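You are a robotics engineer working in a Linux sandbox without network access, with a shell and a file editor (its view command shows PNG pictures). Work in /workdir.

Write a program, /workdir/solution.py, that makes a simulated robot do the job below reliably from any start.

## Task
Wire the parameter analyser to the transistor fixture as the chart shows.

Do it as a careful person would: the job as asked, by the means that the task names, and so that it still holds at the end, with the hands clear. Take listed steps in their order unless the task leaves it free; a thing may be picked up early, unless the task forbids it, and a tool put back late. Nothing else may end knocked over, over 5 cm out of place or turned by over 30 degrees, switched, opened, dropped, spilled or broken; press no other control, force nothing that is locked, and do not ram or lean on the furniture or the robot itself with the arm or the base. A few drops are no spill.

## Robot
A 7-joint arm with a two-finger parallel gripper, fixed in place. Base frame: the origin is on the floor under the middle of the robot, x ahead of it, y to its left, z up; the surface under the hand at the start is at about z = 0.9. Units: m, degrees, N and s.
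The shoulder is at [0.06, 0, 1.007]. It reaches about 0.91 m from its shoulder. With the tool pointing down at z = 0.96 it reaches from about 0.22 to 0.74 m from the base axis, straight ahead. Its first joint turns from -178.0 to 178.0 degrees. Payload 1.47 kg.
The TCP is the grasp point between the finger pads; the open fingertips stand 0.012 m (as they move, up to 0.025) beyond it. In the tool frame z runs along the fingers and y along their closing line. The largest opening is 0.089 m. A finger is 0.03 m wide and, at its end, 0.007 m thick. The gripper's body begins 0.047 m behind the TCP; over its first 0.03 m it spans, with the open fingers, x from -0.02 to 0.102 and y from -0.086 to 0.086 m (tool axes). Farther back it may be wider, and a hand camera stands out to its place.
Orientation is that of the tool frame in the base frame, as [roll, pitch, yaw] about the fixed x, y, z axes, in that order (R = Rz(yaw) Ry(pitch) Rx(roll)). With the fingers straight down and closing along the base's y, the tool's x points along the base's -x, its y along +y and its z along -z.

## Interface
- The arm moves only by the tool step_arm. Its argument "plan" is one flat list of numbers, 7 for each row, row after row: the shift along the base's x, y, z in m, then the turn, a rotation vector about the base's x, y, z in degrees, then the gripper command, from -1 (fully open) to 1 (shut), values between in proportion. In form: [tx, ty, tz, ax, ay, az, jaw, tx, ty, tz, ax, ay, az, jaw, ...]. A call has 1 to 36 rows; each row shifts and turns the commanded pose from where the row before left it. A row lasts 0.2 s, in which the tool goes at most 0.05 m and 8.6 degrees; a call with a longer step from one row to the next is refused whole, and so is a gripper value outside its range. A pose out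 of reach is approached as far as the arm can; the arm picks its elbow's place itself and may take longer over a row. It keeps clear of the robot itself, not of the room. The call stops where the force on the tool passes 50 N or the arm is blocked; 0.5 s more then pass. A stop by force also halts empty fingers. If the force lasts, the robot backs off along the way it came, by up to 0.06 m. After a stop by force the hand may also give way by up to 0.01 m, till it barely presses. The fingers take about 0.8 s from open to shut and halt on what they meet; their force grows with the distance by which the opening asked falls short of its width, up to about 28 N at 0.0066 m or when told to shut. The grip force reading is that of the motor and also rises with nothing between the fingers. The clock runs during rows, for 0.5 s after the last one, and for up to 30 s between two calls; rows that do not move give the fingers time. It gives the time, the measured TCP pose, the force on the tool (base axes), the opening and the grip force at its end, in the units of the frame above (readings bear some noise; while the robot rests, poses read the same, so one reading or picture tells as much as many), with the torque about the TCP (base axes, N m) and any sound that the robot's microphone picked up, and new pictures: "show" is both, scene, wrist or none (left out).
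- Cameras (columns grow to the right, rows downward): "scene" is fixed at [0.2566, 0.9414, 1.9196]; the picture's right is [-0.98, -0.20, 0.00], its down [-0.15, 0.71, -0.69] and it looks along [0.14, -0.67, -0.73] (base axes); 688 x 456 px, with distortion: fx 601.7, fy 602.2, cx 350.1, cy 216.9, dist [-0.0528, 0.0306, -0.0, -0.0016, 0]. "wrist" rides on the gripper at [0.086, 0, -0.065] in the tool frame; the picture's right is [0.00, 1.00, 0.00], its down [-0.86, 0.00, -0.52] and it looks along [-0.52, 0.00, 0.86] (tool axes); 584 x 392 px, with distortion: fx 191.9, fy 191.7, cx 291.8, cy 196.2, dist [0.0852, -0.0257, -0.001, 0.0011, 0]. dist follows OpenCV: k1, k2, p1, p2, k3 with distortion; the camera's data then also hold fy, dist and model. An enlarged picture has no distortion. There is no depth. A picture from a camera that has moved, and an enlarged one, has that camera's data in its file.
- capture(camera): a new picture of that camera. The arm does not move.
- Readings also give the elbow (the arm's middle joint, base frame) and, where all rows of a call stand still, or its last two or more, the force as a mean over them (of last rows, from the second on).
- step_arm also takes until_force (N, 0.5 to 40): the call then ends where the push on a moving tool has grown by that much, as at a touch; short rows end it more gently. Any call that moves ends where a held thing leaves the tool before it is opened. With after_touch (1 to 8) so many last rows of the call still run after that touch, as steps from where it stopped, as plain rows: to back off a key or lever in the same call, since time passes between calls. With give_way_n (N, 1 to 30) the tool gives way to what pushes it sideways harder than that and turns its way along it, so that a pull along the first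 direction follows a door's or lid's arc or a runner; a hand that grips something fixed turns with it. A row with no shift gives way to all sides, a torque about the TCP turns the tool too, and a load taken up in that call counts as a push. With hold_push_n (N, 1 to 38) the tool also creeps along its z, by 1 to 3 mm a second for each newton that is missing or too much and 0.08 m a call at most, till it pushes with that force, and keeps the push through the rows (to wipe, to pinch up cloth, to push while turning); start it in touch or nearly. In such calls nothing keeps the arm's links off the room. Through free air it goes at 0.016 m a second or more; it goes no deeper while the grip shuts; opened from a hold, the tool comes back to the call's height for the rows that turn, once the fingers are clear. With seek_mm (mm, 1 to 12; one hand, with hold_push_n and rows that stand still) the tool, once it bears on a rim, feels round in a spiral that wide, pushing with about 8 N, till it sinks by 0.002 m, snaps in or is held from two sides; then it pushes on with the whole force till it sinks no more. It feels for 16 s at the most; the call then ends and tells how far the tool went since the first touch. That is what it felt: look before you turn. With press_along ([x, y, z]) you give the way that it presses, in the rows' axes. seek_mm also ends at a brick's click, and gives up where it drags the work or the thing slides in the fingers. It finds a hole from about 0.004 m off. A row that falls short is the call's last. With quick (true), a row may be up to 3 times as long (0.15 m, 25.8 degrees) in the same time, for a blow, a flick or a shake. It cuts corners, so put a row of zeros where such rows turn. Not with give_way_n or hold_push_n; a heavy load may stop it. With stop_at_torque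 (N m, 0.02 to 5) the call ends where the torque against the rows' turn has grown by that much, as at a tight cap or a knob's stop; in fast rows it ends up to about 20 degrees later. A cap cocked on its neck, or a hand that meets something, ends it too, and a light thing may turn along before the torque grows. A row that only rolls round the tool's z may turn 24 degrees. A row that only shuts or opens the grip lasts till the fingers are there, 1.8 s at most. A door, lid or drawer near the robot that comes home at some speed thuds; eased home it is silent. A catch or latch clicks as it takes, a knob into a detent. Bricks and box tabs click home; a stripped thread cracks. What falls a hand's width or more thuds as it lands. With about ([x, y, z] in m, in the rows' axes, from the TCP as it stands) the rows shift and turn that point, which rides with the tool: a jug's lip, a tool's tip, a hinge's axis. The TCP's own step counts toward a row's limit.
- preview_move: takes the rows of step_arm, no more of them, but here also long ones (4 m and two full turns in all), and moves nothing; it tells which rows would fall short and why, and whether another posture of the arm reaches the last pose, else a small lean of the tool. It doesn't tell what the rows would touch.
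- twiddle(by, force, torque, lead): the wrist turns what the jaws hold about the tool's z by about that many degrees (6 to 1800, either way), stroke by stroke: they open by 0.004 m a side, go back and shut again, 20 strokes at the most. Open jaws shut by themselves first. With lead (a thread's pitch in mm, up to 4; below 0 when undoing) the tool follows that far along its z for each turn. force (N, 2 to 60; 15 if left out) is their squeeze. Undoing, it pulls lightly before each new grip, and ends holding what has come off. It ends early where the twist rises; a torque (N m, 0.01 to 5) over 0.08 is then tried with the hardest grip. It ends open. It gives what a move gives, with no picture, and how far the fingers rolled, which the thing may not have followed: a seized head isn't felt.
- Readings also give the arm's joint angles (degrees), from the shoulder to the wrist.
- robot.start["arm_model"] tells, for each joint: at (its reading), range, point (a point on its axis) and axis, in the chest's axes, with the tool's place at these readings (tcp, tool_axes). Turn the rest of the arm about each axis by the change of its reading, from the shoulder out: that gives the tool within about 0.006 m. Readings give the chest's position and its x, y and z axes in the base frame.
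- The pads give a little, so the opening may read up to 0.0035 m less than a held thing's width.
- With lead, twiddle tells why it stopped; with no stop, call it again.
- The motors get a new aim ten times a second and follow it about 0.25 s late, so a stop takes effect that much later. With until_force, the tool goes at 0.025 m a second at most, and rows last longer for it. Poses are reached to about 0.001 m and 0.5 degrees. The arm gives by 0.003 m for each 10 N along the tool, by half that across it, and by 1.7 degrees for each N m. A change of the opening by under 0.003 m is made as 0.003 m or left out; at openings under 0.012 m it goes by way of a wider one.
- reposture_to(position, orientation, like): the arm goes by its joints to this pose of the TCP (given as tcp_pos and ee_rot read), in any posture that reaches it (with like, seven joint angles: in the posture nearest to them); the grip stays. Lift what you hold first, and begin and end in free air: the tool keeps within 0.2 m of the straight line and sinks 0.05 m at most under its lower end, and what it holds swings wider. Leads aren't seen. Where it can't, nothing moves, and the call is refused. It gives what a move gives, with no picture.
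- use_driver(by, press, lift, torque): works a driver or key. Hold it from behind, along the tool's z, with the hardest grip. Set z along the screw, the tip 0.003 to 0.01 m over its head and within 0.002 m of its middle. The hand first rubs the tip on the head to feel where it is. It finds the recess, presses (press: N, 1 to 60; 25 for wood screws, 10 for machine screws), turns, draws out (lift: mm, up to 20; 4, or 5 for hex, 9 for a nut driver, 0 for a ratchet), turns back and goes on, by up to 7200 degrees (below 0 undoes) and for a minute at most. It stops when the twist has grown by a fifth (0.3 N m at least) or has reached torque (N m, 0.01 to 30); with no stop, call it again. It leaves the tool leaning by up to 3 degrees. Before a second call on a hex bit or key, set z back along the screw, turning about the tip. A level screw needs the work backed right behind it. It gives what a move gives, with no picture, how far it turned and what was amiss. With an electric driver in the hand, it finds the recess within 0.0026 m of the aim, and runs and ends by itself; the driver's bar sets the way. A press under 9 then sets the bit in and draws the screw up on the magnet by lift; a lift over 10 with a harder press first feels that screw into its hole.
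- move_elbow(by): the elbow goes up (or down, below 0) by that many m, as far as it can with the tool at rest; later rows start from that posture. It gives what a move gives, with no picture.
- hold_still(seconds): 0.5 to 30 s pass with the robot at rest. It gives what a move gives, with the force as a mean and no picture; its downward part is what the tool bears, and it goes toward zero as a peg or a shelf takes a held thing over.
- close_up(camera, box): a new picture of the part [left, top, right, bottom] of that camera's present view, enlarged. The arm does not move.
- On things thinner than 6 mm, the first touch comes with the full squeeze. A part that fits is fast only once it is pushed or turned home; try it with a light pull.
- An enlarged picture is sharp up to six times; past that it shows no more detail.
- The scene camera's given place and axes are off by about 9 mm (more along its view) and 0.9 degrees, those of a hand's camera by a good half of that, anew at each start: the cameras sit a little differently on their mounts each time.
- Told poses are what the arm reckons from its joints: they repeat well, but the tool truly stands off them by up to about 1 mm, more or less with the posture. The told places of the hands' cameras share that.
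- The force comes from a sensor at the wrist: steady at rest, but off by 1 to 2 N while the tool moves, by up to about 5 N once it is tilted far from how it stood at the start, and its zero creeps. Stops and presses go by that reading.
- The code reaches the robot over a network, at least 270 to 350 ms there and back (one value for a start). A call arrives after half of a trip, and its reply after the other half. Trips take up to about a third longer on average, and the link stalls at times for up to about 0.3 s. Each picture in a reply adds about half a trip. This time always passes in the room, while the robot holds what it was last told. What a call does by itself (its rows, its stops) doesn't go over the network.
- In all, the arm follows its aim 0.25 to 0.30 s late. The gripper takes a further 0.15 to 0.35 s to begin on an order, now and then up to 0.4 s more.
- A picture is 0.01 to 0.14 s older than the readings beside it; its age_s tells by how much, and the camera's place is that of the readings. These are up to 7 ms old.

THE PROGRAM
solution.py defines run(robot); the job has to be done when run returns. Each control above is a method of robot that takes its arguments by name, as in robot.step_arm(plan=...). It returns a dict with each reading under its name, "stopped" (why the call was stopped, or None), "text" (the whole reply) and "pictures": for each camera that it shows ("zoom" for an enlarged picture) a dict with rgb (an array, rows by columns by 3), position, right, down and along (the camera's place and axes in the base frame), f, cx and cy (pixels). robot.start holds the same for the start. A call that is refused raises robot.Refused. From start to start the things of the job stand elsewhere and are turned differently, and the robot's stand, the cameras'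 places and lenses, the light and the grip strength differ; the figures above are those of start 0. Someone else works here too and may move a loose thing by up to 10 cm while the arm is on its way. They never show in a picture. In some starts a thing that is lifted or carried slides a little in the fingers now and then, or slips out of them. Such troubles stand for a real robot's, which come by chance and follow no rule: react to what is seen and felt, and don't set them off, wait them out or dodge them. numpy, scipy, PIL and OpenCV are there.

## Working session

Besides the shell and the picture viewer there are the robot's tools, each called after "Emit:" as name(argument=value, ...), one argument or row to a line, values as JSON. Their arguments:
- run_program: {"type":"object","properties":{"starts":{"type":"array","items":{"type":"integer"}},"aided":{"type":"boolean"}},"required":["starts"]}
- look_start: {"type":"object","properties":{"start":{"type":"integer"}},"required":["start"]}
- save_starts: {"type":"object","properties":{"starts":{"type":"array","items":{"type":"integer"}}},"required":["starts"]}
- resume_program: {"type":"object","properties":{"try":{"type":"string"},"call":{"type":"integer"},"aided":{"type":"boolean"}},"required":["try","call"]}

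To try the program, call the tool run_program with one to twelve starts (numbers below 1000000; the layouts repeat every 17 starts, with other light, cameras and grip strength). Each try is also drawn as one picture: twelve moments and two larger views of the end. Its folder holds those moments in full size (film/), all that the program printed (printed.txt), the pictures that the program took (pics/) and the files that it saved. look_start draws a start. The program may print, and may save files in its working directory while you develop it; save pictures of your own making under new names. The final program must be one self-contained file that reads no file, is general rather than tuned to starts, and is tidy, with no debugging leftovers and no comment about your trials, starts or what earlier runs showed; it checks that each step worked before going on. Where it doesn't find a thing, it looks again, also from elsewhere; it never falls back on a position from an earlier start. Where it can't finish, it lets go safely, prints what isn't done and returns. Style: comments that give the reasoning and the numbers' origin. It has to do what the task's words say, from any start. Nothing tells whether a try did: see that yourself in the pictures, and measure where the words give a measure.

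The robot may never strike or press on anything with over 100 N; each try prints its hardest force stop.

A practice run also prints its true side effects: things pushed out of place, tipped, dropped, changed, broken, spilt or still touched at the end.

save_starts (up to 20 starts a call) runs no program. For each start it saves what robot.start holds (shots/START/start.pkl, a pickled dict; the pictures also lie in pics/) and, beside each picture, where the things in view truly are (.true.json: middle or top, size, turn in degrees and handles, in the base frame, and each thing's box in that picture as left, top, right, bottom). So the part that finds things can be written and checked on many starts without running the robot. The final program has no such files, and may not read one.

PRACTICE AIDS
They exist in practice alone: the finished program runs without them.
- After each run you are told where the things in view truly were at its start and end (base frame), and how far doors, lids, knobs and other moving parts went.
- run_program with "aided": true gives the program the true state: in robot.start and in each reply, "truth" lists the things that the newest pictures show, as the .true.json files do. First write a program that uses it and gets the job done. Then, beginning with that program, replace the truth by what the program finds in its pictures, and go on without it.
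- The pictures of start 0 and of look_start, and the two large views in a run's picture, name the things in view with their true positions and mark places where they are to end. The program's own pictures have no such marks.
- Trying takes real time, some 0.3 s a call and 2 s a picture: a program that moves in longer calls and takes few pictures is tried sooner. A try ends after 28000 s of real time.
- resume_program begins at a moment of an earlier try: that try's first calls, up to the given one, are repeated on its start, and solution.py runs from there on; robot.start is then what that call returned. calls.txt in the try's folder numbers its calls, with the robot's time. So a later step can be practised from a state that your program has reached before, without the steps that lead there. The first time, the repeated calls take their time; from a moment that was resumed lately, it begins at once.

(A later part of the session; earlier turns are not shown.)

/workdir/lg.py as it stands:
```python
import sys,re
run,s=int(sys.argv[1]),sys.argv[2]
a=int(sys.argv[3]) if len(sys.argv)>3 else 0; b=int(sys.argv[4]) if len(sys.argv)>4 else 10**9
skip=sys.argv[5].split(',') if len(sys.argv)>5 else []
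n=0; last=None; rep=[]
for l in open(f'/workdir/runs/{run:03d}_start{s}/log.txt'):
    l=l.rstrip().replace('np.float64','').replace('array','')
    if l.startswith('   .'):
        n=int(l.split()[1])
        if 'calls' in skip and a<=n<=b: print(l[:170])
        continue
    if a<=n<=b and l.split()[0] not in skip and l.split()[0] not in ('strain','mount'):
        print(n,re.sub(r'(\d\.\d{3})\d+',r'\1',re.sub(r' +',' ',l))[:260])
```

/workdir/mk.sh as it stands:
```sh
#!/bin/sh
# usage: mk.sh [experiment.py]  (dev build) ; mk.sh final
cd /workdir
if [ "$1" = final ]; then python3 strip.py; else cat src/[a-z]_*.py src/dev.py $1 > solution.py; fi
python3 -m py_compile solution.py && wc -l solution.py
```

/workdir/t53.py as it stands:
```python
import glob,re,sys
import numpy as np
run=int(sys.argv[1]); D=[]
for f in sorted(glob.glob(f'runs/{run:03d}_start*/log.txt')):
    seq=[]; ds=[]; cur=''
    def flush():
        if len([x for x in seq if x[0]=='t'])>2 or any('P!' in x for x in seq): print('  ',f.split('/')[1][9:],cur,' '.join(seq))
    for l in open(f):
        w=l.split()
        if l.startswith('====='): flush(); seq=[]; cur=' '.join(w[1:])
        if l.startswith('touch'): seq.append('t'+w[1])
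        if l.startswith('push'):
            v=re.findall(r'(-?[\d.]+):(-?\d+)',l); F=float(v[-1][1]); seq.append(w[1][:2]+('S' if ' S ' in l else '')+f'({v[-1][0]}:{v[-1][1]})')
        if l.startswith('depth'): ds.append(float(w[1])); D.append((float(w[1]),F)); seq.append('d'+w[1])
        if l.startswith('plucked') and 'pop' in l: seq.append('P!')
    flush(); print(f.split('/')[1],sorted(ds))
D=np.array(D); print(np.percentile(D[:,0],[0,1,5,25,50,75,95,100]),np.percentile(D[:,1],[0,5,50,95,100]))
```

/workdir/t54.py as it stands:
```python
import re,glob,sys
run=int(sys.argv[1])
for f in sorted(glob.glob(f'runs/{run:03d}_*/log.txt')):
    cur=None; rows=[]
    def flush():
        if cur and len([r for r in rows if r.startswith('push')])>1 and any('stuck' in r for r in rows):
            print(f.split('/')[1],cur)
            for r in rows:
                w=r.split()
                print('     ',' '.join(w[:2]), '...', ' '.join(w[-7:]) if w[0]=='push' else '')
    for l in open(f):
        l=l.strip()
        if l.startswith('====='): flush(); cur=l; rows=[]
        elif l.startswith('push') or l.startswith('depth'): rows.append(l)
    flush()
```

```bash
cd /workdir; python3 t53.py 56; python3 t54.py 56 | head -70; python3 sm.py 56 | cut -c1-250 | head -60; grep -c "thud" runs/056*/log.txt; grep -h "plucked" runs/056*/log.txt
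```

```text
056_start143 [13.9, 14.0, 14.0, 14.1, 14.1, 14.2, 14.3, 14.3, 14.4, 14.4, 14.5, 14.6, 14.7, 14.9]
056_start144 [14.1, 14.2, 14.3, 14.3, 14.4, 14.5, 14.5, 14.5, 14.6, 14.7, 14.8, 14.8, 16.1, 16.5]
056_start145 [14.0, 14.0, 14.1, 14.2, 14.2, 14.3, 14.3, 14.3, 14.3, 14.4, 14.4, 14.4, 14.5, 15.5]
056_start146 [13.9, 13.9, 14.0, 14.2, 14.2, 14.2, 14.2, 14.2, 14.3, 14.3, 14.3, 14.4, 14.5, 14.6]
056_start147 [13.9, 14.1, 14.1, 14.1, 14.3, 14.3, 14.3, 14.4, 14.4, 14.5, 14.5, 14.5, 14.8, 14.8]
056_start148 [14.0, 14.2, 14.2, 14.2, 14.3, 14.3, 14.3, 14.4, 14.4, 14.4, 14.5, 14.5, 14.5, 14.6]
056_start149 [14.0, 14.1, 14.1, 14.1, 14.1, 14.2, 14.3, 14.4, 14.4, 14.5, 14.5, 14.5, 14.5, 15.0]
056_start150 [14.0, 14.1, 14.1, 14.1, 14.1, 14.2, 14.2, 14.3, 14.5, 14.6, 14.7, 14.7, 15.0, 15.0]
   151 blue analyser 2 t-0.3 stS(12.1:24) t0.2 st(12.4:27) t0.2 st(12.4:23) t1.2 st(12.0:22) P!
056_start151 [13.9, 13.9, 14.0, 14.0, 14.1, 14.2, 14.3, 14.3, 14.4, 14.4, 14.5, 14.5, 14.5, 15.0, 15.0]
056_start152 [14.2, 14.2, 14.2, 14.2, 14.2, 14.3, 14.3, 14.3, 14.4, 14.5, 14.6, 14.6, 15.5, 15.7]
056_start153 [14.1, 14.1, 14.1, 14.1, 14.2, 14.2, 14.3, 14.3, 14.4, 14.4, 14.4, 14.4, 14.4, 14.8]
056_start154 [13.5, 13.8, 14.0, 14.1, 14.2, 14.2, 14.2, 14.2, 14.2, 14.3, 14.3, 14.5, 14.6, 14.7]
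[13.5   13.868 14.    14.2   14.3   14.5   15.    16.5  ] [ 7.  9. 12. 20. 28.]
056_start147 ===== orange fixture 0
      push stuck ... 10.5:12(1) 10.6:15(2) 11.0:18(1) 11.3:20(2) 11.7:22(2) 12.1:24(3) 12.4:26(2)
      push seated ... 8.5:10(2) 9.0:12(1) 9.6:15(2) R 11.2:12(1) 12.7:14(2) 14.0:15(1)
      depth 14.1 ... 
056_start151 ===== orange fixture 0
      push stuck ... R 11.2:14(1) 11.2:16(3) 11.3:20(2) 12.0:22(2) 12.1:24(3) 12.4:28(1)
      push seated ... 6.8:3(2) 7.5:6(1) 8.3:7(1) 9.2:9(2) 9.7:12(3) 11.3:12(0) 13.8:12(0)
      depth 14.1 ... 
056_start151 ===== blue analyser 2
      push stuck ... R 11.1:12(2) 11.2:14(2) 11.5:17(3) 11.8:19(1) 11.9:22(3) 12.1:24(1)
      push stuck ... 11.4:13(1) 11.4:16(2) 11.7:18(1) 11.8:20(2) 12.2:22(3) 12.3:25(3) 12.4:27(1)
      push stuck ... R 11.0:12(1) 11.3:14(1) 11.8:16(3) 12.1:18(1) 12.2:21(1) 12.4:23(3)
      push stuck ... 9.9:14(1) R 11.9:12(2) 12.0:14(1) 11.8:17(2) 11.9:19(1) 12.0:22(3)
143 : | yelA4@53 reloc,72 |............. INSPECT 

144 : | yelA4@53 reloc,72 reloc,91 |.......... | bluA2@615 j its pin did not enter,677 reloc,696 |. | blaF6@797 m m m its pin did not enter,865 reloc,884 INSPECT 

145 : | yelA4@53 reloc,72 reloc,91 |............. INSPECT 

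146 : Ma(0.632,0.125,3) |. | bluF3@62 Mf(0.685,-0.185,3) Mf(0.685,-0.185,3) the fixture did not tip | slide@156 Mf(0.599,-0.195,1),188 Mf(0.628,-0.197,3) |... | yelA4@354 reloc CAUGHT CAUGHT Mf(0.638,-0.200,7),399 reloc,418 reloc,438 |..... | greF1@7

147 : Ma(0.687,0.176,5) |. | bluF3@62 Mf(0.708,-0.138,-1) Mf(0.708,-0.137,-1) | slide@138 Mf(0.650,-0.141,-3),167 Mf(0.677,-0.143,-2) |. | yelF5@244 reloc,263 reloc,283 |....... | oraF0@633 s | oraA1@713 Mf(0.676,-0.144,-2) |.. INSPECT 

148 : |. | yelF5@101 reloc,121 |............ INSPECT 

149 : | yelA4@53 reloc,72 reloc,91 |............. INSPECT 

150 : Ma(0.685,0.173,5) |. | bluF3@62 Mf(0.690,-0.158,10) the fixture did not tip | slide@132 Mf(0.719,-0.151,14) Mf(0.719,-0.151,14),173 Mf(0.732,-0.149,16) Mf(0.732,-0.149,16),206 Mf(0.743,-0.148,18) Mf(0.743,-0.148,18),238 Mf(0.648,-0.143,12),272 

151 : | yelA4@53 reloc,73 reloc,92 |.. | whiF4@229 reloc,248 |.. | oraF0@382 s |. | bluA2@501 s s W s W s POP@671 a cord stays under it,683 reloc,702 |..... INSPECT | oraA1@997 reloc,1020 INSPECT 

152 : |. | bluF3@45 Mf(0.687,-0.146,-1) | slide@118 Mf(0.652,-0.142,-1),142 Mf(0.682,-0.145,-1) Mf(0.682,-0.145,-1) |. | whiA6@222 reloc,241 |.... | oraA1@492 reloc,511 |...... INSPECT 

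153 : Ma(0.635,0.136,-5) |. | bluF3@62 Mf(0.655,-0.215,7) Mf(0.655,-0.215,7) | slide@145 Mf(0.609,-0.209,6),171 Mf(0.639,-0.210,6) Mf(0.639,-0.210,6) |. | yelA4@252 reloc,271 |. | whiA6@360 reloc,379 |......... INSPECT 

154 : | oraF0@53 reloc,72 reloc,91 |............. INSPECT 

runs/056_start143/log.txt:0
runs/056_start144/log.txt:0
runs/056_start145/log.txt:0
runs/056_start146/log.txt:0
runs/056_start147/log.txt:0
runs/056_start148/log.txt:0
runs/056_start149/log.txt:0
runs/056_start150/log.txt:0
runs/056_start151/log.txt:0
runs/056_start152/log.txt:0
runs/056_start153/log.txt:0
runs/056_start154/log.txt:0
plucked  [-0.3  0.5 -0.2]
plucked  [ 0.   0.3 -1.6]
plucked  [ 0.3  0.1 -0.4]
plucked  [ 0.   0.  -0.1]
plucked  [-0.2 -0.1 -0.4]
plucked  [-0.1  0.2 -0.1]
plucked pop [ 1.2  0.1 -1. ]
```

```bash
cd /workdir; for s in 144 145 152; do echo == $s; grep -v "^   \." runs/056_start$s/log.txt | grep -B6 "depth 1[56]\.[1-9]" | grep "push\|depth\|touch\|pressed\|swung" | cut -c1-260; done; echo; python3 lg.py 56 144 615 700 rough,close,others | cut -c1-220; python3 lg.py 56 144 797 950 rough,close,others | cut -c1-220
```

```text
== 144
touch 2.3
push seated 1.4:3(1) 1.4:5(2) S 5.2:5(8) 5.4:8(6) 5.4:10(5) 5.4:12(5) 5.6:15(4) R 8.1:11(5) 8.0:14(3) 8.0:17(3) 8.1:20(4) 8.3:22(2) 8.4:25(3) 10.7:25(2) 11.5:25(2) 13.8:27(2)
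pressed 0.3 [-0.2  0.3 -0.3]
depth 16.5
touch -0.4
push seated -1.9:2(1) -2.0:5(0) S 2.8:0(0) 2.8:3(2) 2.8:5(3) 3.0:8(2) 3.0:10(2) 4.4:12(4) 4.5:14(2) R 7.4:11(5) 7.4:13(2) 7.4:17(4) 7.8:18(3) 7.9:20(2) 7.9:23(3) 8.2:25(2) 8.1:28(3)
pressed 0.2 [-1.1  1.1 -0.1]
depth 16.1
== 145
touch -0.5
push seated 2.8:3(1) 3.6:5(2) 4.2:8(3) 4.7:10(1) 8.2:8(1) 8.2:12(2) 8.6:14(4) R 10.8:12(1) 11.0:15(3) 10.9:16(2) 11.0:19(1) 11.3:23(3) 15.1:20(1)
pressed 0.0 [2.4 1.4 0.4]
depth 15.5
== 152
touch 1.7
push seated 5.2:1(1) 5.7:5(2) 6.2:7(3) 9.1:6(0) 9.7:8(2) 9.8:11(2) 10.2:12(1) 10.6:15(2) R 11.7:14(1) 11.6:15(0) 11.8:19(1) 12.9:19(1) 15.9:20(2)
pressed 0.0 [ 3.1  1.  -0.8]
depth 15.7
touch 0.5
push seated 0.7:3(1) 0.7:5(2) S 7.8:1(1) 8.1:3(3) 8.3:6(3) 8.5:8(2) 8.7:11(1) 9.3:13(3) 9.5:15(2) R 10.7:14(3) 10.9:17(2) 11.0:19(4) 15.4:18(0)
pressed -0.1 [ 1.9 -1.8 -0.5]
depth 15.5

615 ===== blue analyser 2
623 take [0.399 0.317 0.900] az 84 tilt 50 roll 0 open 0.022 crowding 8.1
625 landed 0.5
627 width 0.013
627 tip [ 9.894 0. 52.203 ] way 0
639 touch -0.7
655 push jammed 0.1:1(1) 1.0:4(2) S 4.9:2(5) 5.0:6(5) 5.0:7(4) 5.0:11(4) 4.9:13(3) 5.0:16(4)
658 swung [-1. -2.3 9.9] 11.0 [-1.131 5.079 9.079] [ 0.343 0.939 -0. ]
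659 swung [-1.8 -2.3 9. ] 11.0 [-1.287 5.376 8.102] [ 0.343 0.939 -0. ]
660 swung [-1.6 -2.6 9.4] 11.0 [-1.605 5.382 8.556] [ 0.343 0.939 -0. ]
661 swung [-2.8 -2.4 10. ] 11.0 [-1.708 5.564 8.777] [ 0.343 0.939 -0. ]
662 swung [-5.6 -3.5 10.5] 11.0 [-2.477 5.655 8.810] [ 0.343 0.939 -0. ]
663 swung [-6.8 -2.4 10.7] 11.0 [-4.098 6.083 9.429] [ 0.343 0.939 -0. ]
664 swung [-12.1 -2.9 12.3] 11.0 [-5.885 6.678 9.584] [ 0.343 0.939 -0. ]
676 TROUBLE the plug did not go into the analyser: its pin did not enter
677 ===== blue analyser 2
685 relocate to [0.456 0.313 0.900] swing -11.999 failures 1
685 take [0.396 0.326 0.900] az 115 tilt 50 roll 0 open 0.022 crowding 0.0
687 landed 0.2
689 width 0.013
696 ===== blue analyser 2
797 ===== black fixture 6
805 take [ 0.318 -0.209 0.900] az -105 tilt 50 roll 0 open 0.022 crowding 19.2
807 landed 0.2
809 width 0.013
809 tip [10.047 0. 52.214] way 0
821 touch 0.4
832 push missed -2.2:3(1) -2.3:8(3) S -0.1:6(3)
842 push missed -0.0:4(1) S 1.2:6(3)
852 push missed 1.3:4(1) S 2.1:6(3)
864 TROUBLE the plug did not go into the fixture: its pin did not enter
865 ===== black fixture 6
873 relocate to [ 0.396 -0.235 0.900] swing 15.000 failures 1
873 take [ 0.315 -0.218 0.900] az -122 tilt 50 roll 0 open 0.022 crowding 10.6
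875 landed 0.3
877 width 0.012
884 ===== black fixture 6
892 take [ 0.394 -0.240 0.900] az -93 tilt 50 roll 0 open 0.022 crowding 0.0
894 landed 0.3
896 width 0.012
897 flattened 0.1 [ 1.8 -1.2 -0.1]
898 tip [ 9.752 0. 52.743] way 0
910 touch 0.0
925 push seated 0.5:1(2) 2.6:3(1) 5.4:3(0) 5.9:5(1) 6.7:7(2) 8.0:9(1) 8.8:10(1) 11.7:10(1)
926 pressed 0.1 [-0.9 2.1 0. ]
927 depth 14.6
937 stands analyser [0.5, 0.25, 0.44, 0.62, 0.28, 0.73, 0.22]
939 stands analyser [0.45, 0.21, 0.0, 0.62, 0.38, 0.41, 0.27]
941 stands analyser [0.55, 0.28, 0.47, 0.24, 0.35, 0.71, 0.13]
944 stands fixture [0.13, 0.06, 0.22, 0.0, 0.07, 0.16, 0.67]
946 stands fixture [0.0, 0.52, 0.3, 0.36, 0.35, 0.16, 0.66]
948 stands fixture [0.17, 0.53, 0.29, 0.12, 0.02, 0.2, 0.7]
```

```bash
cd /workdir; python3 lg.py 56 150 1 330 rough,close,others,ease,chart | cut -c1-200
```

```text
17 boxes [[0.674, 0.179, 0.971, -0.099, -0.001], [0.663, -0.142, 0.957, -0.682, -0.001]] table 0.901 az -0.457
20 CHART [('red', 0, 2), ('orange', 1, 0), ('blue', 2, 3), ('green', 3, 1), ('yellow', 4, 5), ('black', 5, 6), ('white', 6, 4)]
34 on top {} unseen []
38 beside [('yellow', ([-0.079 , 0.133]), (99.5), 0.94)]
41 touching analyser yellow 0.064 [ 0.027 -0.036]
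41 pinch -1.0
45 nudged -1.0 [-15.6 -1.9 -2.3] [-0.006 0.000 -0.003]
51 measured analyser [ 0.684 0.172 0.971 4.766 -0.001] 0.951
58 pinch 0
62 beside [('yellow', ([ 0.043, -0.196]), (-79.0), 0.82)]
62 ===== slide [0.033 0.086] 15
62 ===== blue fixture 3
70 take [ 0.343 -0.334 0.901] az -90 tilt 50 roll 0 open 0.022 crowding 0.0
72 landed -0.6
74 width 0.013
74 tip [13.373 0. 48.835] way 0
86 touch -0.7
102 push seated 3.1:3(2) 4.2:5(1) 5.2:8(2) 8.1:6(1) 8.6:11(2) 9.3:12(2) 9.9:15(3) R 12.1:11(1) 13.6:13(1)
103 pressed 0.5 [ 3.2 -0.4 -2.8]
104 depth 14.0
110 handle 0.013 [1.7 0.5 1.4]
112 go miss [59.6 -0.9] tipped 10.9 hand 16.7 yaw -11.7 load [15.7 -4. 0.6] w 0.014
114 go miss [59.4 -0.7] tipped 13.7 hand 20.1 yaw -11.8 load [20.1 -6.5 -4.7] w 0.013
116 go miss [31.8 13.8] tipped 1.2 hand 6.0 yaw -0.5 load [ 4.1 8.4 15.2] w 0.016
119 pressed 0.1 [-3.6 -0.8 1.2]
128 measured fixture [ 0.690 -0.157 0.956 10.208 0.001] 0.880
128 TROUBLE the fixture did not tip
132 in front [0. 0.]
132 ===== slide [0.021 0.069] 15
136 handle 0.013 [2. 1.4 0.6]
138 go miss [17.1 15. ] tipped 11.4 hand 15.5 yaw 0.4 load [14. -2.4 1.8] w 0.014
140 go miss [17. 15.1] tipped 14.2 hand 19.0 yaw 0.4 load [19.3 -4. -3.3] w 0.013
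142 go miss [ 0.1 20.8] tipped 8.9 hand 12.4 yaw 6.8 load [7.7 6.8 5.9] w 0.014
144 go miss [ 0.1 20.5] tipped 10.0 hand 13.8 yaw 6.7 load [9.2 9.1 4.5] w 0.014
146 go miss [ 0.1 20.3] tipped 11.6 hand 16.3 yaw 6.7 load [10.8 11.3 2.1] w 0.014
148 go miss [ 0.3 20.2] tipped 12.8 hand 17.7 yaw 6.7 load [12.8 12.5 -0.2] w 0.013
150 go miss [ 0.3 19.9] tipped 14.1 hand 19.4 yaw 6.7 load [13.6 15.5 -2. ] w 0.013
152 go miss [-0. 19.5] tipped 15.2 hand 21.0 yaw 6.7 load [15.1 17.7 -4. ] w 0.013
154 go miss [-8.6 6.8] tipped 13.3 hand 18.4 yaw 4.1 load [13.7 9.3 -0.5] w 0.013
157 pressed 0.0 [-4.2 -1.8 0.7]
164 measured fixture [ 0.719 -0.151 0.958 14.474 0.004] 0.917
170 measured fixture [ 0.719 -0.151 0.958 14.467 0.004] 0.953
173 in front [0. 1.]
173 ===== slide [0.040 0.095] 15
177 handle 0.013 [1.1 0.9 0.5]
179 go miss [11.9 7.5] tipped 12.0 hand 15.7 yaw 2.8 load [13.4 -1.8 3.2] w 0.014
181 go miss [11.6 7.5] tipped 13.9 hand 18.2 yaw 2.8 load [18.1 0.1 -0.4] w 0.013
183 go miss [8.9 8.1] tipped 14.7 hand 19.4 yaw 3.6 load [19. 3. -1.9] w 0.013
185 go miss [4.3 7.8] tipped 15.1 hand 19.6 yaw 4.5 load [17.1 6.8 -1.7] w 0.013
187 go miss [-1.3 4.5] tipped 15.1 hand 19.6 yaw 4.3 load [15.4 10.4 -1. ] w 0.013
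190 pressed -0.1 [-3.1 -1.6 -0.4]
197 measured fixture [ 0.732 -0.149 0.957 16.144 0.001] 0.732
203 measured fixture [ 0.731 -0.149 0.956 16.153 0.001] 0.959
206 in front [0.530 1. ]
206 ===== slide [0.049 0.111] 15
210 handle 0.013 [1.5 1.1 0.3]
212 go miss [11.5 5.7] tipped 12.2 hand 15.1 yaw 3.1 load [15.5 -3.7 1.8] w 0.014
214 go miss [11.2 5.7] tipped 13.9 hand 17.7 yaw 3.1 load [17.9 -0.5 -0.6] w 0.013
216 go miss [11.1 5.6] tipped 15.7 hand 20.1 yaw 3.1 load [22. 1.8 -4.6] w 0.013
218 go miss [5.2 6.5] tipped 16.0 hand 20.3 yaw 5.0 load [18.8 8.3 -4.3] w 0.013
220 go miss [1.3 3.7] tipped 16.1 hand 20.0 yaw 4.6 load [17.5 11.1 -3.4] w 0.013
222 pressed 0.2 [-5.2 -1.6 -0.2]
229 measured fixture [ 0.743 -0.147 0.956 17.976 0.001] 0.823
235 measured fixture [ 0.743 -0.147 0.956 17.953 0.001] 0.954
238 in front [1. 1.]
238 ===== slide [-0.015 -0.015] 0
242 handle 0.013 [ 0. -0.5 0.2]
243 go miss [-95.4 5. ] tipped 0.0 hand 0.2 yaw 18.6 load [ 0. 0.5 -0.2] w 0.013
245 go miss [-90.6 4.3] tipped 0.0 hand 0.4 yaw 18.2 load [-16.7 3.1 0.4] w 0.013
247 go miss [-79.1 2.9] tipped 0.0 hand 0.4 yaw 17.4 load [-18.8 3.5 0. ] w 0.013
249 go miss [-67.1 1.9] tipped 0.0 hand 0.3 yaw 16.6 load [-16.8 2.6 0.2] w 0.013
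251 go miss [-55.5 1.3] tipped 0.0 hand 0.1 yaw 16.1 load [-17.6 1.9 0.1] w 0.013
253 go miss [-43.6 1. ] tipped 0.0 hand 0.2 yaw 15.3 load [-17.1 1.4 0.4] w 0.013
255 go miss [-31.3 0.2] tipped 0.0 hand 0.3 yaw 14.9 load [-17. 1.8 0.4] w 0.013
257 go miss [-19.1 0.3] tipped 0.0 hand 0.3 yaw 14.2 load [-15.7 1.1 0.5] w 0.013
259 go miss [-7.3 0.1] tipped 0.0 hand 0.3 yaw 13.4 load [-17. 1.6 0.3] w 0.013
261 go miss [-0. 0.] tipped 0.0 hand 0.4 yaw 13.0 load [-16.4 1.3 0.3] w 0.013
263 pressed 0.5 [-1. -0.8 -0.3]
272 measured fixture [ 0.647 -0.142 0.956 12.193 0.001] 0.978
272 ===== slide [0.015 0.015] 0
276 handle 0.013 [2.6 0.8 0.2]
277 go miss [30.1 -0.2] tipped 0.0 hand 1.0 yaw 12.9 load [-2.6 -0.8 -0.2] w 0.013
279 go miss [29.3 -0.2] tipped 0.0 hand 0.8 yaw 12.9 load [22.8 -5.5 -7.1] w 0.013
281 go miss [16.9 2. ] tipped 0.0 hand 0.8 yaw 13.5 load [20.7 -3.2 -6.3] w 0.013
283 go miss [5.4 3.3] tipped 0.0 hand 0.7 yaw 14.7 load [21.9 -1. -5.4] w 0.013
285 go miss [0.3 3.1] tipped 0.0 hand 0.8 yaw 14.8 load [21.9 1.4 -4.8] w 0.013
287 pressed 0.3 [-2.4 -1.7 0. ]
296 measured fixture [ 0.677 -0.146 0.956 14.132 0.002] 0.937
299 pinch 0
304 order ['blue', 'yellow', 'white', 'green', 'orange', 'black', 'red']
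304 ===== blue analyser 2
312 take [0.369 0.291 0.901] az 137 tilt 50 roll 0 open 0.022 crowding 20.3
314 landed 1.7
316 width 0.012
316 tip [ 9.173 -0. 52.696] way 0
327 touch -1.3
```

```bash
cd /workdir; ./mk.sh final; cmp solution.py bak/final_056.py && echo same; grep -n "open(\|print(\|import " solution.py
```

```text
1938 solution.py
same
2:from itertools import combinations, islice, product
4:import cv2
5:import numpy as np
6:from scipy import ndimage
7:from scipy.optimize import least_squares
8:from scipy.spatial.transform import Rotation
1938:    print("Not done: " + "; ".join(missing) if missing else "All seven leads are wired as the chart shows.")
```

Emit:
run_program(
  starts=[155,156,157,158,159,160,161,162,163,164,165,166],
)

```text
start 155: the program ran to its end; ended at 1359 s after 736 calls; force stops 0; side effects: none; picture: runs/057_start155/film.png
truly, at the start (base frame, m): red lead middle [0.384, 0.093, 0.902]; red plug middle [0.388, 0.425, 0.906], turned -1.0 degrees; red plug middle [0.381, -0.239, 0.906], turned 179.0 degrees; orange lead middle [0.502, 0.058, 0.902]; orange plug middle [0.496, 0.39, 0.906], turned 1.0 degrees; orange plug middle [0.506, -0.274, 0.906], turned -179.0 degrees; blue lead middle [0.338, -0.003, 0.902]; blue plug middle [0.336, 0.329, 0.906], turned 0.0 degrees; blue plug middle [0.337, -0.335, 0.906], turned -180.0 degrees; green lead middle [0.428, 0.169, 0.903]; green plug middle [0.39, 0.499, 0.906], turned 7.0 degrees; green plug middle [0.487, -0.157, 0.907], turned -163.0 degrees; yellow lead middle [0.595, 0.023, 0.903]; yellow plug middle [0.581, 0.354, 0.906], turned 3.0 degrees; yellow plug middle [0.602, -0.309, 0.906], turned -179.0 degrees; black lead middle [0.448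, 0.053, 0.902]
truly, at the end (base frame, m): red lead middle [0.615, 0.154, 0.972]; red plug middle [0.675, 0.344, 0.983], turned 68.0 degrees; red plug middle [0.67, -0.062, 0.968], turned 108.0 degrees; orange lead middle [0.614, 0.199, 0.965]; orange plug middle [0.675, 0.306, 0.983], turned 62.0 degrees; orange plug middle [0.673, 0.014, 0.968], turned 113.0 degrees; blue lead middle [0.603, 0.091, 0.967]; blue plug middle [0.675, 0.268, 0.983], turned 69.0 degrees; blue plug middle [0.668, -0.1, 0.968], turned 108.0 degrees; green lead middle [0.594, 0.093, 0.954]; green plug middle [0.675, 0.23, 0.983], turned 64.0 degrees; green plug middle [0.671, -0.024, 0.968], turned 112.0 degrees; yellow lead middle [0.629, -0.004, 0.959]; yellow plug middle [0.675, 0.192, 0.983], turned 69.0 degrees; yellow plug middle [0.664, -0.176, 0.968], turned 109.0 degrees; black lead middle [0.608, -0.025, 0.969]
All seven leads are wired as the chart shows.

start 156: the program ran to its end; ended at 1459 s after 808 calls; force stops 0; side effects: none; picture: runs/057_start156/film.png
truly, at the start (base frame, m): red lead middle [0.386, -0.027, 0.902]; red plug middle [0.376, 0.305, 0.906], turned 2.0 degrees; red plug middle [0.396, -0.359, 0.906], turned -178.0 degrees; orange lead middle [0.571, 0.04, 0.902]; orange plug middle [0.624, 0.366, 0.906], turned -8.0 degrees; orange plug middle [0.507, -0.284, 0.906], turned 170.0 degrees; blue lead middle [0.344, -0.002, 0.902]; blue plug middle [0.345, 0.33, 0.906], turned 0.0 degrees; blue plug middle [0.339, -0.333, 0.906], turned 180.0 degrees; green lead middle [0.46, -0.006, 0.903]; green plug middle [0.46, 0.324, 0.906], turned 0.0 degrees; green plug middle [0.457, -0.332, 0.906], turned -168.0 degrees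; yellow lead middle [0.586, -0.061, 0.903]; yellow plug middle [0.587, 0.27, 0.907], turned 4.0 degrees; yellow plug middle [0.581, -0.392, 0.906], turned 179.0 degrees; black lead middle [0.454, -0.121, 0.902]
truly, at the end (base frame, m): red lead middle [0.621, 0.048, 0.97]; red plug middle [0.675, 0.244, 0.983], turned 69.0 degrees; red plug middle [0.67, -0.169, 0.968], turned 110.0 degrees; orange lead middle [0.635, 0.033, 0.959]; orange plug middle [0.675, 0.206, 0.983], turned -26.0 degrees; orange plug middle [0.671, -0.093, 0.968], turned 102.0 degrees; blue lead middle [0.619, -0.031, 0.967]; blue plug middle [0.675, 0.168, 0.983], turned 70.0 degrees; blue plug middle [0.669, -0.207, 0.968], turned 109.0 degrees; green lead middle [0.607, 0.032, 0.961]; green plug middle [0.675, 0.13, 0.983], turned 66.0 degrees; green plug middle [0.67, -0.131, 0.968], turned 114.0 degrees; yellow lead middle [0.634, -0.106, 0.959]; yellow plug middle [0.675, 0.092, 0.983], turned 69.0 degrees; yellow plug middle [0.668, -0.283, 0.968], turned 108.0 degrees; black lead middle [0.63, -0.147, 0.973]
All seven leads are wired as the chart shows.

start 157: the program ran to its end; ended at 1456 s after 779 calls; force stops 0; side effects: none; picture: runs/057_start157/film.png
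truly, at the start (base frame, m): red lead middle [0.411, 0.132, 0.902]; red plug middle [0.429, 0.464, 0.906], turned -1.0 degrees; red plug middle [0.39, -0.199, 0.906], turned 178.0 degrees; orange lead middle [0.546, 0.149, 0.903]; orange plug middle [0.573, 0.478, 0.906], turned -6.0 degrees; orange plug middle [0.503, -0.178, 0.906], turned 173.0 degrees; blue lead middle [0.344, 0.029, 0.902]; blue plug middle [0.322, 0.357, 0.906], turned 5.0 degrees; blue plug middle [0.372, -0.294, 0.906], turned 170.0 degrees; green lead middle [0.528, -0.017, 0.902]; green plug middle [0.522, 0.315, 0.906], turned 1.0 degrees; green plug middle [0.534, -0.348, 0.906], turned -179.0 degrees; yellow lead middle [0.599, 0.155, 0.902]; yellow plug middle [0.632, 0.485, 0.906], turned -5.0 degrees; yellow plug middle [0.57, -0.175, 0.906], turned 174.0 degrees; black lead middle [0.374, 0.042, 0.903]
truly, at the end (base frame, m): red lead middle [0.625, 0.147, 0.97]; red plug middle [0.694, 0.349, 0.983], turned 63.0 degrees; red plug middle [0.67, -0.081, 0.968], turned 114.0 degrees; orange lead middle [0.621, 0.189, 0.964]; orange plug middle [0.691, 0.311, 0.983], turned 61.0 degrees; orange plug middle [0.668, -0.005, 0.968], turned 119.0 degrees; blue lead middle [0.623, 0.092, 0.979]; blue plug middle [0.688, 0.273, 0.983], turned 66.0 degrees; blue plug middle [0.671, -0.119, 0.968], turned 111.0 degrees; green lead middle [0.597, 0.08, 0.962]; green plug middle [0.685, 0.235, 0.983], turned 153.0 degrees; green plug middle [0.669, -0.043, 0.968], turned 116.0 degrees; yellow lead middle [0.671, 0.028, 0.995]; yellow plug middle [0.682, 0.197, 0.983], turned 69.0 degrees; yellow plug middle [0.673, -0.195, 0.968], turned 111.0 degrees; black lead middle [0.612, -0.038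, 0.968]
All seven leads are wired as the chart shows.

start 158: the program ran to its end; ended at 1460 s after 831 calls; force stops 0; side effects: none; picture: runs/057_start158/film.png
truly, at the start (base frame, m): red lead middle [0.329, 0.01, 0.903]; red plug middle [0.327, 0.339, 0.906], turned 3.0 degrees; red plug middle [0.323, -0.317, 0.906], turned 179.0 degrees; orange lead middle [0.384, 0.127, 0.903]; orange plug middle [0.318, 0.452, 0.906], turned 11.0 degrees; orange plug middle [0.445, -0.198, 0.906], turned -168.0 degrees; blue lead middle [0.335, 0.111, 0.903]; blue plug middle [0.387, 0.438, 0.906], turned -8.0 degrees; blue plug middle [0.292, -0.218, 0.906], turned 172.0 degrees; green lead middle [0.423, -0.054, 0.902]; green plug middle [0.425, 0.278, 0.906], turned -1.0 degrees; green plug middle [0.422, -0.385, 0.906], turned 180.0 degrees; yellow lead middle [0.522, -0.043, 0.904]; yellow plug middle [0.525, 0.287, 0.906], turned -11.0 degrees; yellow plug middle [0.534, -0.375, 0.906], turned -179.0 degrees; black lead middle [0.384, 0.103, 0.903]
truly, at the end (base frame, m): red lead middle [0.582, 0.086, 0.964]; red plug middle [0.625, 0.294, 0.983], turned 68.0 degrees; red plug middle [0.623, -0.128, 0.968], turned 116.0 degrees; orange lead middle [0.541, 0.093, 0.963]; orange plug middle [0.625, 0.256, 0.983], turned 68.0 degrees; orange plug middle [0.619, -0.052, 0.968], turned 115.0 degrees; blue lead middle [0.556, 0.029, 0.954]; blue plug middle [0.625, 0.218, 0.983], turned 64.0 degrees; blue plug middle [0.625, -0.166, 0.968], turned 119.0 degrees; green lead middle [0.538, 0.051, 0.972]; green plug middle [0.625, 0.18, 0.983], turned 160.0 degrees; green plug middle [0.621, -0.09, 0.968], turned 114.0 degrees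; yellow lead middle [0.584, -0.063, 0.961]; yellow plug middle [0.625, 0.142, 0.983], turned 64.0 degrees; yellow plug middle [0.63, -0.242, 0.968], turned 117.0 degrees; black lead middle [0.578, -0.086, 0.975]
All seven leads are wired as the chart shows.

start 159: the program ran to its end; ended at 1335 s after 724 calls; force stops 0; side effects: none; picture: runs/057_start159/film.png
truly, at the start (base frame, m): red lead middle [0.23, 0.327, 0.902]; red plug middle [-0.004, 0.563, 0.906], turned 45.0 degrees; red plug middle [0.463, 0.092, 0.906], turned -135.0 degrees; orange lead middle [0.393, 0.333, 0.902]; orange plug middle [0.158, 0.568, 0.906], turned 52.0 degrees; orange plug middle [0.625, 0.096, 0.906], turned -134.0 degrees; blue lead middle [0.236, 0.242, 0.902]; blue plug middle [0.01, 0.485, 0.906], turned 43.0 degrees; blue plug middle [0.46, -0.003, 0.906], turned -137.0 degrees; green lead middle [0.313, 0.37, 0.903]; green plug middle [0.08, 0.606, 0.907], turned 47.0 degrees; green plug middle [0.539, 0.127, 0.906], turned -137.0 degrees; yellow lead middle [0.4, 0.417, 0.902]; yellow plug middle [0.168, 0.655, 0.906], turned 44.0 degrees; yellow plug middle [0.634, 0.181, 0.906], turned -136.0 degrees; black lead middle [0.244, 0.414, 0.902]
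truly, at the end (base frame, m): red lead middle [0.378, 0.501, 0.971]; red plug middle [0.269, 0.685, 0.983], turned 113.0 degrees; red plug middle [0.56, 0.375, 0.968], turned 154.0 degrees; orange lead middle [0.406, 0.509, 0.957]; orange plug middle [0.296, 0.658, 0.983], turned 20.0 degrees; orange plug middle [0.507, 0.429, 0.968], turned 153.0 degrees; blue lead middle [0.408, 0.479, 0.972]; blue plug middle [0.323, 0.631, 0.983], turned 115.0 degrees; blue plug middle [0.586, 0.348, 0.968], turned 155.0 degrees; green lead middle [0.382, 0.48, 0.96]; green plug middle [0.35, 0.605, 0.983], turned 111.0 degrees; green plug middle [0.533, 0.402, 0.968], turned 158.0 degrees; yellow lead middle [0.488, 0.412, 0.96]; yellow plug middle [0.377, 0.578, 0.983], turned 114.0 degrees; yellow plug middle [0.64, 0.294, 0.968], turned 161.0 degrees; black lead middle [0.496, 0.378, 0.964]
All seven leads are wired as the chart shows.

start 160: the program ran to its end; ended at 1315 s after 714 calls; force stops 0; side effects: none; picture: runs/057_start160/film.png
truly, at the start (base frame, m): red lead middle [0.401, -0.018, 0.902]; red plug middle [0.408, 0.314, 0.906], turned -1.0 degrees; red plug middle [0.395, -0.35, 0.906], turned 179.0 degrees; orange lead middle [0.476, -0.001, 0.905]; orange plug middle [0.494, 0.32, 0.906], turned -23.0 degrees; orange plug middle [0.462, -0.327, 0.906], turned -179.0 degrees; blue lead middle [0.354, 0.055, 0.903]; blue plug middle [0.364, 0.386, 0.909], turned 6.0 degrees; blue plug middle [0.341, -0.276, 0.906], turned 178.0 degrees; green lead middle [0.495, 0.104, 0.903]; green plug middle [0.512, 0.433, 0.906], turned 1.0 degrees; green plug middle [0.488, -0.226, 0.906], turned -179.0 degrees; yellow lead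 middle [0.58, 0.066, 0.902]; yellow plug middle [0.576, 0.398, 0.906], turned 1.0 degrees; yellow plug middle [0.587, -0.266, 0.906], turned -179.0 degrees; black lead middle [0.354, 0.128, 0.903]
truly, at the end (base frame, m): red lead middle [0.619, 0.136, 0.968]; red plug middle [0.675, 0.344, 0.983], turned 66.0 degrees; red plug middle [0.671, -0.08, 0.968], turned 113.0 degrees; orange lead middle [0.623, 0.143, 0.953]; orange plug middle [0.675, 0.306, 0.983], turned 65.0 degrees; orange plug middle [0.67, -0.004, 0.968], turned 111.0 degrees; blue lead middle [0.62, 0.096, 0.97]; blue plug middle [0.675, 0.268, 0.983], turned 70.0 degrees; blue plug middle [0.672, -0.118, 0.968], turned 111.0 degrees; green lead middle [0.627, 0.116, 0.975]; green plug middle [0.675, 0.23, 0.983], turned 70.0 degrees; green plug middle [0.671, -0.042, 0.968], turned 117.0 degrees; yellow lead middle [0.648, -0.004, 0.963]; yellow plug middle [0.675, 0.192, 0.983], turned 65.0 degrees; yellow plug middle [0.673, -0.194, 0.968], turned 116.0 degrees; black lead middle [0.617, -0.042, 0.969]
All seven leads are wired as the chart shows.

start 161: the program ran to its end; ended at 1451 s after 752 calls; force stops 0; side effects: none; picture: runs/057_start161/film.png
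truly, at the start (base frame, m): red lead middle [0.415, 0.163, 0.902]; red plug middle [0.455, 0.493, 0.906], turned -8.0 degrees; red plug middle [0.386, -0.167, 0.906], turned 173.0 degrees; orange lead middle [0.487, 0.0, 0.902]; orange plug middle [0.51, 0.317, 0.906], turned -31.0 degrees; orange plug middle [0.474, -0.328, 0.906], turned 176.0 degrees; blue lead middle [0.374, -0.015, 0.902]; blue plug middle [0.398, 0.315, 0.906], turned -4.0 degrees; blue plug middle [0.351, -0.345, 0.906], turned 177.0 degrees; green lead middle [0.495, 0.168, 0.903]; green plug middle [0.55, 0.495, 0.906], turned -8.0 degrees; green plug middle [0.452, -0.16, 0.906], turned 171.0 degrees; yellow lead middle [0.591, 0.017, 0.902]; yellow plug middle [0.588, 0.349, 0.906], turned 1.0 degrees; yellow plug middle [0.596, -0.315, 0.906], turned -179.0 degrees; black lead middle [0.343, 0.129, 0.902]
truly, at the end (base frame, m): red lead middle [0.623, 0.132, 0.968]; red plug middle [0.675, 0.344, 0.983], turned 70.0 degrees; red plug middle [0.676, -0.078, 0.968], turned 110.0 degrees; orange lead middle [0.621, 0.139, 0.952]; orange plug middle [0.675, 0.306, 0.983], turned 66.0 degrees; orange plug middle [0.681, -0.002, 0.968], turned 110.0 degrees; blue lead middle [0.613, 0.088, 0.969]; blue plug middle [0.675, 0.268, 0.983], turned 69.0 degrees; blue plug middle [0.674, -0.116, 0.968], turned 108.0 degrees; green lead middle [0.6, 0.074, 0.952]; green plug middle [0.675, 0.23, 0.983], turned 60.0 degrees; green plug middle [0.679, -0.04, 0.968], turned 110.0 degrees; yellow lead middle [0.651, -0.004, 0.964]; yellow plug middle [0.675, 0.192, 0.983], turned 67.0 degrees; yellow plug middle [0.67, -0.191, 0.968], turned 111.0 degrees; black lead middle [0.62, -0.044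, 0.968]
All seven leads are wired as the chart shows.

start 162: the program ran to its end; ended at 1545 s after 851 calls; force stops 0; side effects: none; picture: runs/057_start162/film.png
truly, at the start (base frame, m): red lead middle [0.404, -0.11, 0.903]; red plug middle [0.39, 0.217, 0.906], turned -7.0 degrees; red plug middle [0.415, -0.438, 0.906], turned -169.0 degrees; orange lead middle [0.469, 0.076, 0.902]; orange plug middle [0.468, 0.408, 0.906], turned 0.0 degrees; orange plug middle [0.468, -0.256, 0.906], turned 180.0 degrees; blue lead middle [0.285, -0.101, 0.902]; blue plug middle [0.282, 0.231, 0.906], turned 0.0 degrees; blue plug middle [0.286, -0.433, 0.906], turned -180.0 degrees; green lead middle [0.383, -0.004, 0.904]; green plug middle [0.334, 0.324, 0.906], turned 9.0 degrees; green plug middle [0.429, -0.333, 0.906], turned -175.0 degrees; yellow lead middle [0.538, 0.015, 0.902]; yellow plug middle [0.541, 0.347, 0.906], turned 0.0 degrees; yellow plug middle [0.538, -0.317, 0.906], turned 180.0 degrees; black lead middle [0.397, 0.022, 0.902]
truly, at the end (base frame, m): red lead middle [0.59, 0.01, 0.982]; red plug middle [0.625, 0.244, 0.983], turned 67.0 degrees; red plug middle [0.625, -0.172, 0.968], turned 104.0 degrees; orange lead middle [0.559, 0.069, 0.96]; orange plug middle [0.625, 0.206, 0.983], turned 65.0 degrees; orange plug middle [0.625, -0.096, 0.968], turned 118.0 degrees; blue lead middle [0.572, -0.007, 0.977]; blue plug middle [0.625, 0.168, 0.983], turned 70.0 degrees; blue plug middle [0.625, -0.21, 0.968], turned 109.0 degrees; green lead middle [0.543, -0.007, 0.955]; green plug middle [0.625, 0.13, 0.983], turned 61.0 degrees; green plug middle [0.625, -0.134, 0.968], turned 116.0 degrees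; yellow lead middle [0.598, -0.102, 0.964]; yellow plug middle [0.625, 0.092, 0.983], turned 66.0 degrees; yellow plug middle [0.625, -0.286, 0.968], turned 115.0 degrees; black lead middle [0.566, -0.136, 0.969]
All seven leads are wired as the chart shows.

start 163: the program ran to its end; ended at 1778 s after 937 calls; force stops 1, the hardest at 50 N; side effects: none; picture: runs/057_start163/film.png
truly, at the start (base frame, m): red lead middle [0.317, 0.044, 0.903]; red plug middle [0.28, 0.374, 0.906], turned 6.0 degrees; red plug middle [0.351, -0.286, 0.906], turned -176.0 degrees; orange lead middle [0.435, -0.097, 0.902]; orange plug middle [0.441, 0.234, 0.906], turned -1.0 degrees; orange plug middle [0.425, -0.429, 0.906], turned 179.0 degrees; blue lead middle [0.331, -0.005, 0.902]; blue plug middle [0.342, 0.315, 0.906], turned 4.0 degrees; blue plug middle [0.307, -0.322, 0.906], turned -172.0 degrees; green lead middle [0.408, 0.008, 0.903]; green plug middle [0.406, 0.339, 0.906], turned 2.0 degrees; green plug middle [0.373, -0.322, 0.907], turned 168.0 degrees; yellow lead middle [0.597, -0.082, 0.902]; yellow plug middle [0.541, 0.245, 0.906], turned 10.0 degrees; yellow plug middle [0.656, -0.409, 0.907], turned -170.0 degrees; black lead middle [0.384, -0.097, 0.902]
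truly, at the end (base frame, m): red lead middle [0.593, 0.024, 0.963]; red plug middle [0.627, 0.237, 0.983], turned 73.0 degrees; red plug middle [0.636, -0.169, 0.968], turned 122.0 degrees; orange lead middle [0.56, 0.064, 0.958]; orange plug middle [0.632, 0.199, 0.983], turned 74.0 degrees; orange plug middle [0.625, -0.093, 0.968], turned 124.0 degrees; blue lead middle [0.588, -0.029, 0.962]; blue plug middle [0.637, 0.161, 0.983], turned 73.0 degrees; blue plug middle [0.642, -0.206, 0.968], turned 130.0 degrees; green lead middle [0.571, 0.027, 0.965]; green plug middle [0.642, 0.123, 0.983], turned 76.0 degrees; green plug middle [0.631, -0.131, 0.968], turned 119.0 degrees; yellow lead middle [0.593, -0.071, 0.956]; yellow plug middle [0.646, 0.086, 0.983], turned 72.0 degrees; yellow plug middle [0.654, -0.281, 0.968], turned 119.0 degrees; black lead middle [0.597, -0.146, 0.974]
All seven leads are wired as the chart shows.

start 164: the program ran to its end; ended at 1608 s after 851 calls; force stops 0; side effects: none; picture: runs/057_start164/film.png
truly, at the start (base frame, m): red lead middle [0.374, 0.103, 0.902]; red plug middle [0.386, 0.435, 0.906], turned -2.0 degrees; red plug middle [0.362, -0.229, 0.906], turned 178.0 degrees; orange lead middle [0.499, -0.032, 0.902]; orange plug middle [0.494, 0.298, 0.906], turned -7.0 degrees; orange plug middle [0.503, -0.363, 0.906], turned -179.0 degrees; blue lead middle [0.332, 0.026, 0.902]; blue plug middle [0.329, 0.358, 0.906], turned 0.0 degrees; blue plug middle [0.332, -0.306, 0.906], turned -180.0 degrees; green lead middle [0.489, 0.058, 0.904]; green plug middle [0.477, 0.387, 0.906], turned -1.0 degrees; green plug middle [0.477, -0.269, 0.906], turned 180.0 degrees; yellow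 lead middle [0.631, -0.056, 0.902]; yellow plug middle [0.597, 0.274, 0.906], turned 6.0 degrees; yellow plug middle [0.668, -0.386, 0.906], turned -174.0 degrees; black lead middle [0.481, 0.111, 0.904]
truly, at the end (base frame, m): red lead middle [0.627, 0.083, 0.972]; red plug middle [0.677, 0.29, 0.983], turned 75.0 degrees; red plug middle [0.676, -0.105, 0.968], turned 116.0 degrees; orange lead middle [0.615, 0.074, 0.956]; orange plug middle [0.68, 0.252, 0.983], turned 73.0 degrees; orange plug middle [0.669, -0.03, 0.968], turned 116.0 degrees; blue lead middle [0.622, 0.01, 0.956]; blue plug middle [0.683, 0.214, 0.983], turned 70.0 degrees; blue plug middle [0.679, -0.143, 0.968], turned 132.0 degrees; green lead middle [0.642, 0.026, 0.969]; green plug middle [0.686, 0.176, 0.983], turned 72.0 degrees; green plug middle [0.672, -0.068, 0.968], turned 115.0 degrees; yellow lead middle [0.631, -0.032, 0.96]; yellow plug middle [0.689, 0.138, 0.983], turned 66.0 degrees; yellow plug middle [0.686, -0.219, 0.968], turned 117.0 degrees; black lead middle [0.624, -0.08, 0.969]
All seven leads are wired as the chart shows.

start 165: the program ran to its end; ended at 1319 s after 710 calls; force stops 0; side effects: none; picture: runs/057_start165/film.png
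truly, at the start (base frame, m): red lead middle [0.286, 0.089, 0.902]; red plug middle [0.302, 0.42, 0.906], turned 0.0 degrees; red plug middle [0.273, -0.242, 0.906], turned 178.0 degrees; orange lead middle [0.446, 0.013, 0.903]; orange plug middle [0.456, 0.338, 0.906], turned 11.0 degrees; orange plug middle [0.447, -0.313, 0.906], turned 177.0 degrees; blue lead middle [0.28, 0.07, 0.903]; blue plug middle [0.27, 0.398, 0.906], turned -11.0 degrees; blue plug middle [0.303, -0.26, 0.906], turned -177.0 degrees; green lead middle [0.379, 0.112, 0.902]; green plug middle [0.349, 0.44, 0.906], turned 12.0 degrees; green plug middle [0.397, -0.219, 0.906], turned -176.0 degrees; yellow lead middle [0.512, 0.101, 0.902]; yellow plug middle [0.505, 0.433, 0.906], turned 1.0 degrees; yellow plug middle [0.521, -0.231, 0.906], turned -179.0 degrees; black lead middle [0.369, -0.064, 0.902]
truly, at the end (base frame, m): red lead middle [0.565, 0.114, 0.972]; red plug middle [0.625, 0.294, 0.983], turned 70.0 degrees; red plug middle [0.615, -0.098, 0.968], turned 110.0 degrees; orange lead middle [0.548, 0.147, 0.957]; orange plug middle [0.625, 0.256, 0.983], turned 64.0 degrees; orange plug middle [0.614, -0.022, 0.968], turned 121.0 degrees; blue lead middle [0.558, 0.028, 0.965]; blue plug middle [0.625, 0.218, 0.983], turned 69.0 degrees; blue plug middle [0.615, -0.136, 0.968], turned 110.0 degrees; green lead middle [0.537, 0.059, 0.955]; green plug middle [0.625, 0.18, 0.983], turned 64.0 degrees; green plug middle [0.615, -0.06, 0.968], turned 116.0 degrees; yellow lead middle [0.583, -0.04, 0.963]; yellow plug middle [0.625, 0.142, 0.983], turned 62.0 degrees; yellow plug middle [0.616, -0.212, 0.968], turned 113.0 degrees; black lead middle [0.555, -0.077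, 0.973]
All seven leads are wired as the chart shows.

start 166: the program ran to its end; ended at 1317 s after 750 calls; force stops 0; side effects: none; picture: runs/057_start166/film.png
truly, at the start (base frame, m): red lead middle [0.343, -0.062, 0.902]; red plug middle [0.332, 0.27, 0.906], turned 2.0 degrees; red plug middle [0.355, -0.394, 0.906], turned -178.0 degrees; orange lead middle [0.405, 0.095, 0.902]; orange plug middle [0.363, 0.424, 0.906], turned 7.0 degrees; orange plug middle [0.45, -0.233, 0.906], turned -178.0 degrees; blue lead middle [0.296, -0.004, 0.902]; blue plug middle [0.273, 0.327, 0.906], turned 4.0 degrees; blue plug middle [0.316, -0.335, 0.906], turned -176.0 degrees; green lead middle [0.441, 0.016, 0.904]; green plug middle [0.464, 0.339, 0.906], turned -4.0 degrees; green plug middle [0.418, -0.303, 0.906], turned -172.0 degrees; yellow lead middle [0.542, -0.03, 0.902]; yellow plug middle [0.536, 0.301, 0.906], turned 1.0 degrees; yellow plug middle [0.551, -0.362, 0.906], turned -179.0 degrees; black lead middle [0.457, -0.029, 0.903]
truly, at the end (base frame, m): red lead middle [0.566, 0.092, 0.973]; red plug middle [0.625, 0.294, 0.983], turned 69.0 degrees; red plug middle [0.625, -0.122, 0.968], turned 111.0 degrees; orange lead middle [0.563, 0.097, 0.967]; orange plug middle [0.625, 0.256, 0.983], turned 70.0 degrees; orange plug middle [0.625, -0.046, 0.968], turned 114.0 degrees; blue lead middle [0.569, 0.045, 0.981]; blue plug middle [0.625, 0.218, 0.983], turned 70.0 degrees; blue plug middle [0.625, -0.16, 0.968], turned 110.0 degrees; green lead middle [0.544, 0.035, 0.955]; green plug middle [0.625, 0.18, 0.983], turned 152.0 degrees; green plug middle [0.625, -0.084, 0.968], turned 115.0 degrees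; yellow lead middle [0.587, -0.06, 0.958]; yellow plug middle [0.625, 0.142, 0.983], turned 69.0 degrees; yellow plug middle [0.625, -0.236, 0.968], turned 115.0 degrees; black lead middle [0.553, -0.076, 0.955]
All seven leads are wired as the chart shows.
```

```bash
cd /workdir; ls runs/057_start163 runs/057_start163/film | head -30; ls runs/057_start163/pics | tail -8; head -5 runs/057_start163/calls.txt | cut -c1-300; grep -n -i "stop" runs/057_start163/calls.txt | grep -v -i "until\|touch" | cut -c1-300 | head; grep -c -i thud runs/057*/calls.txt
```

```text
runs/057_start163:
calls.txt
film
film.png
pics
printed.txt
solution.py

runs/057_start163/film:
00_0s.png
01_58s.png
02_107s.png
03_182s.png
04_286s.png
05_442s.png
06_609s.png
07_794s.png
08_986s.png
09_1216s.png
10_1500s.png
11_1778s.png
992_zoom.json
992_zoom.png
994_zoom.json
994_zoom.png
997_zoom.json
997_zoom.png
999_zoom.json
999_zoom.png
1 1.9 s step_arm
2 5.9 s reposture_to
3 6.3 s capture
4 9.1 s step_arm
5 9.5 s close_up
runs/057_start155/calls.txt:0
runs/057_start156/calls.txt:0
runs/057_start157/calls.txt:0
runs/057_start158/calls.txt:0
runs/057_start159/calls.txt:0
runs/057_start160/calls.txt:0
runs/057_start161/calls.txt:0
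runs/057_start162/calls.txt:0
runs/057_start163/calls.txt:0
runs/057_start164/calls.txt:0
runs/057_start165/calls.txt:0
runs/057_start166/calls.txt:0
```

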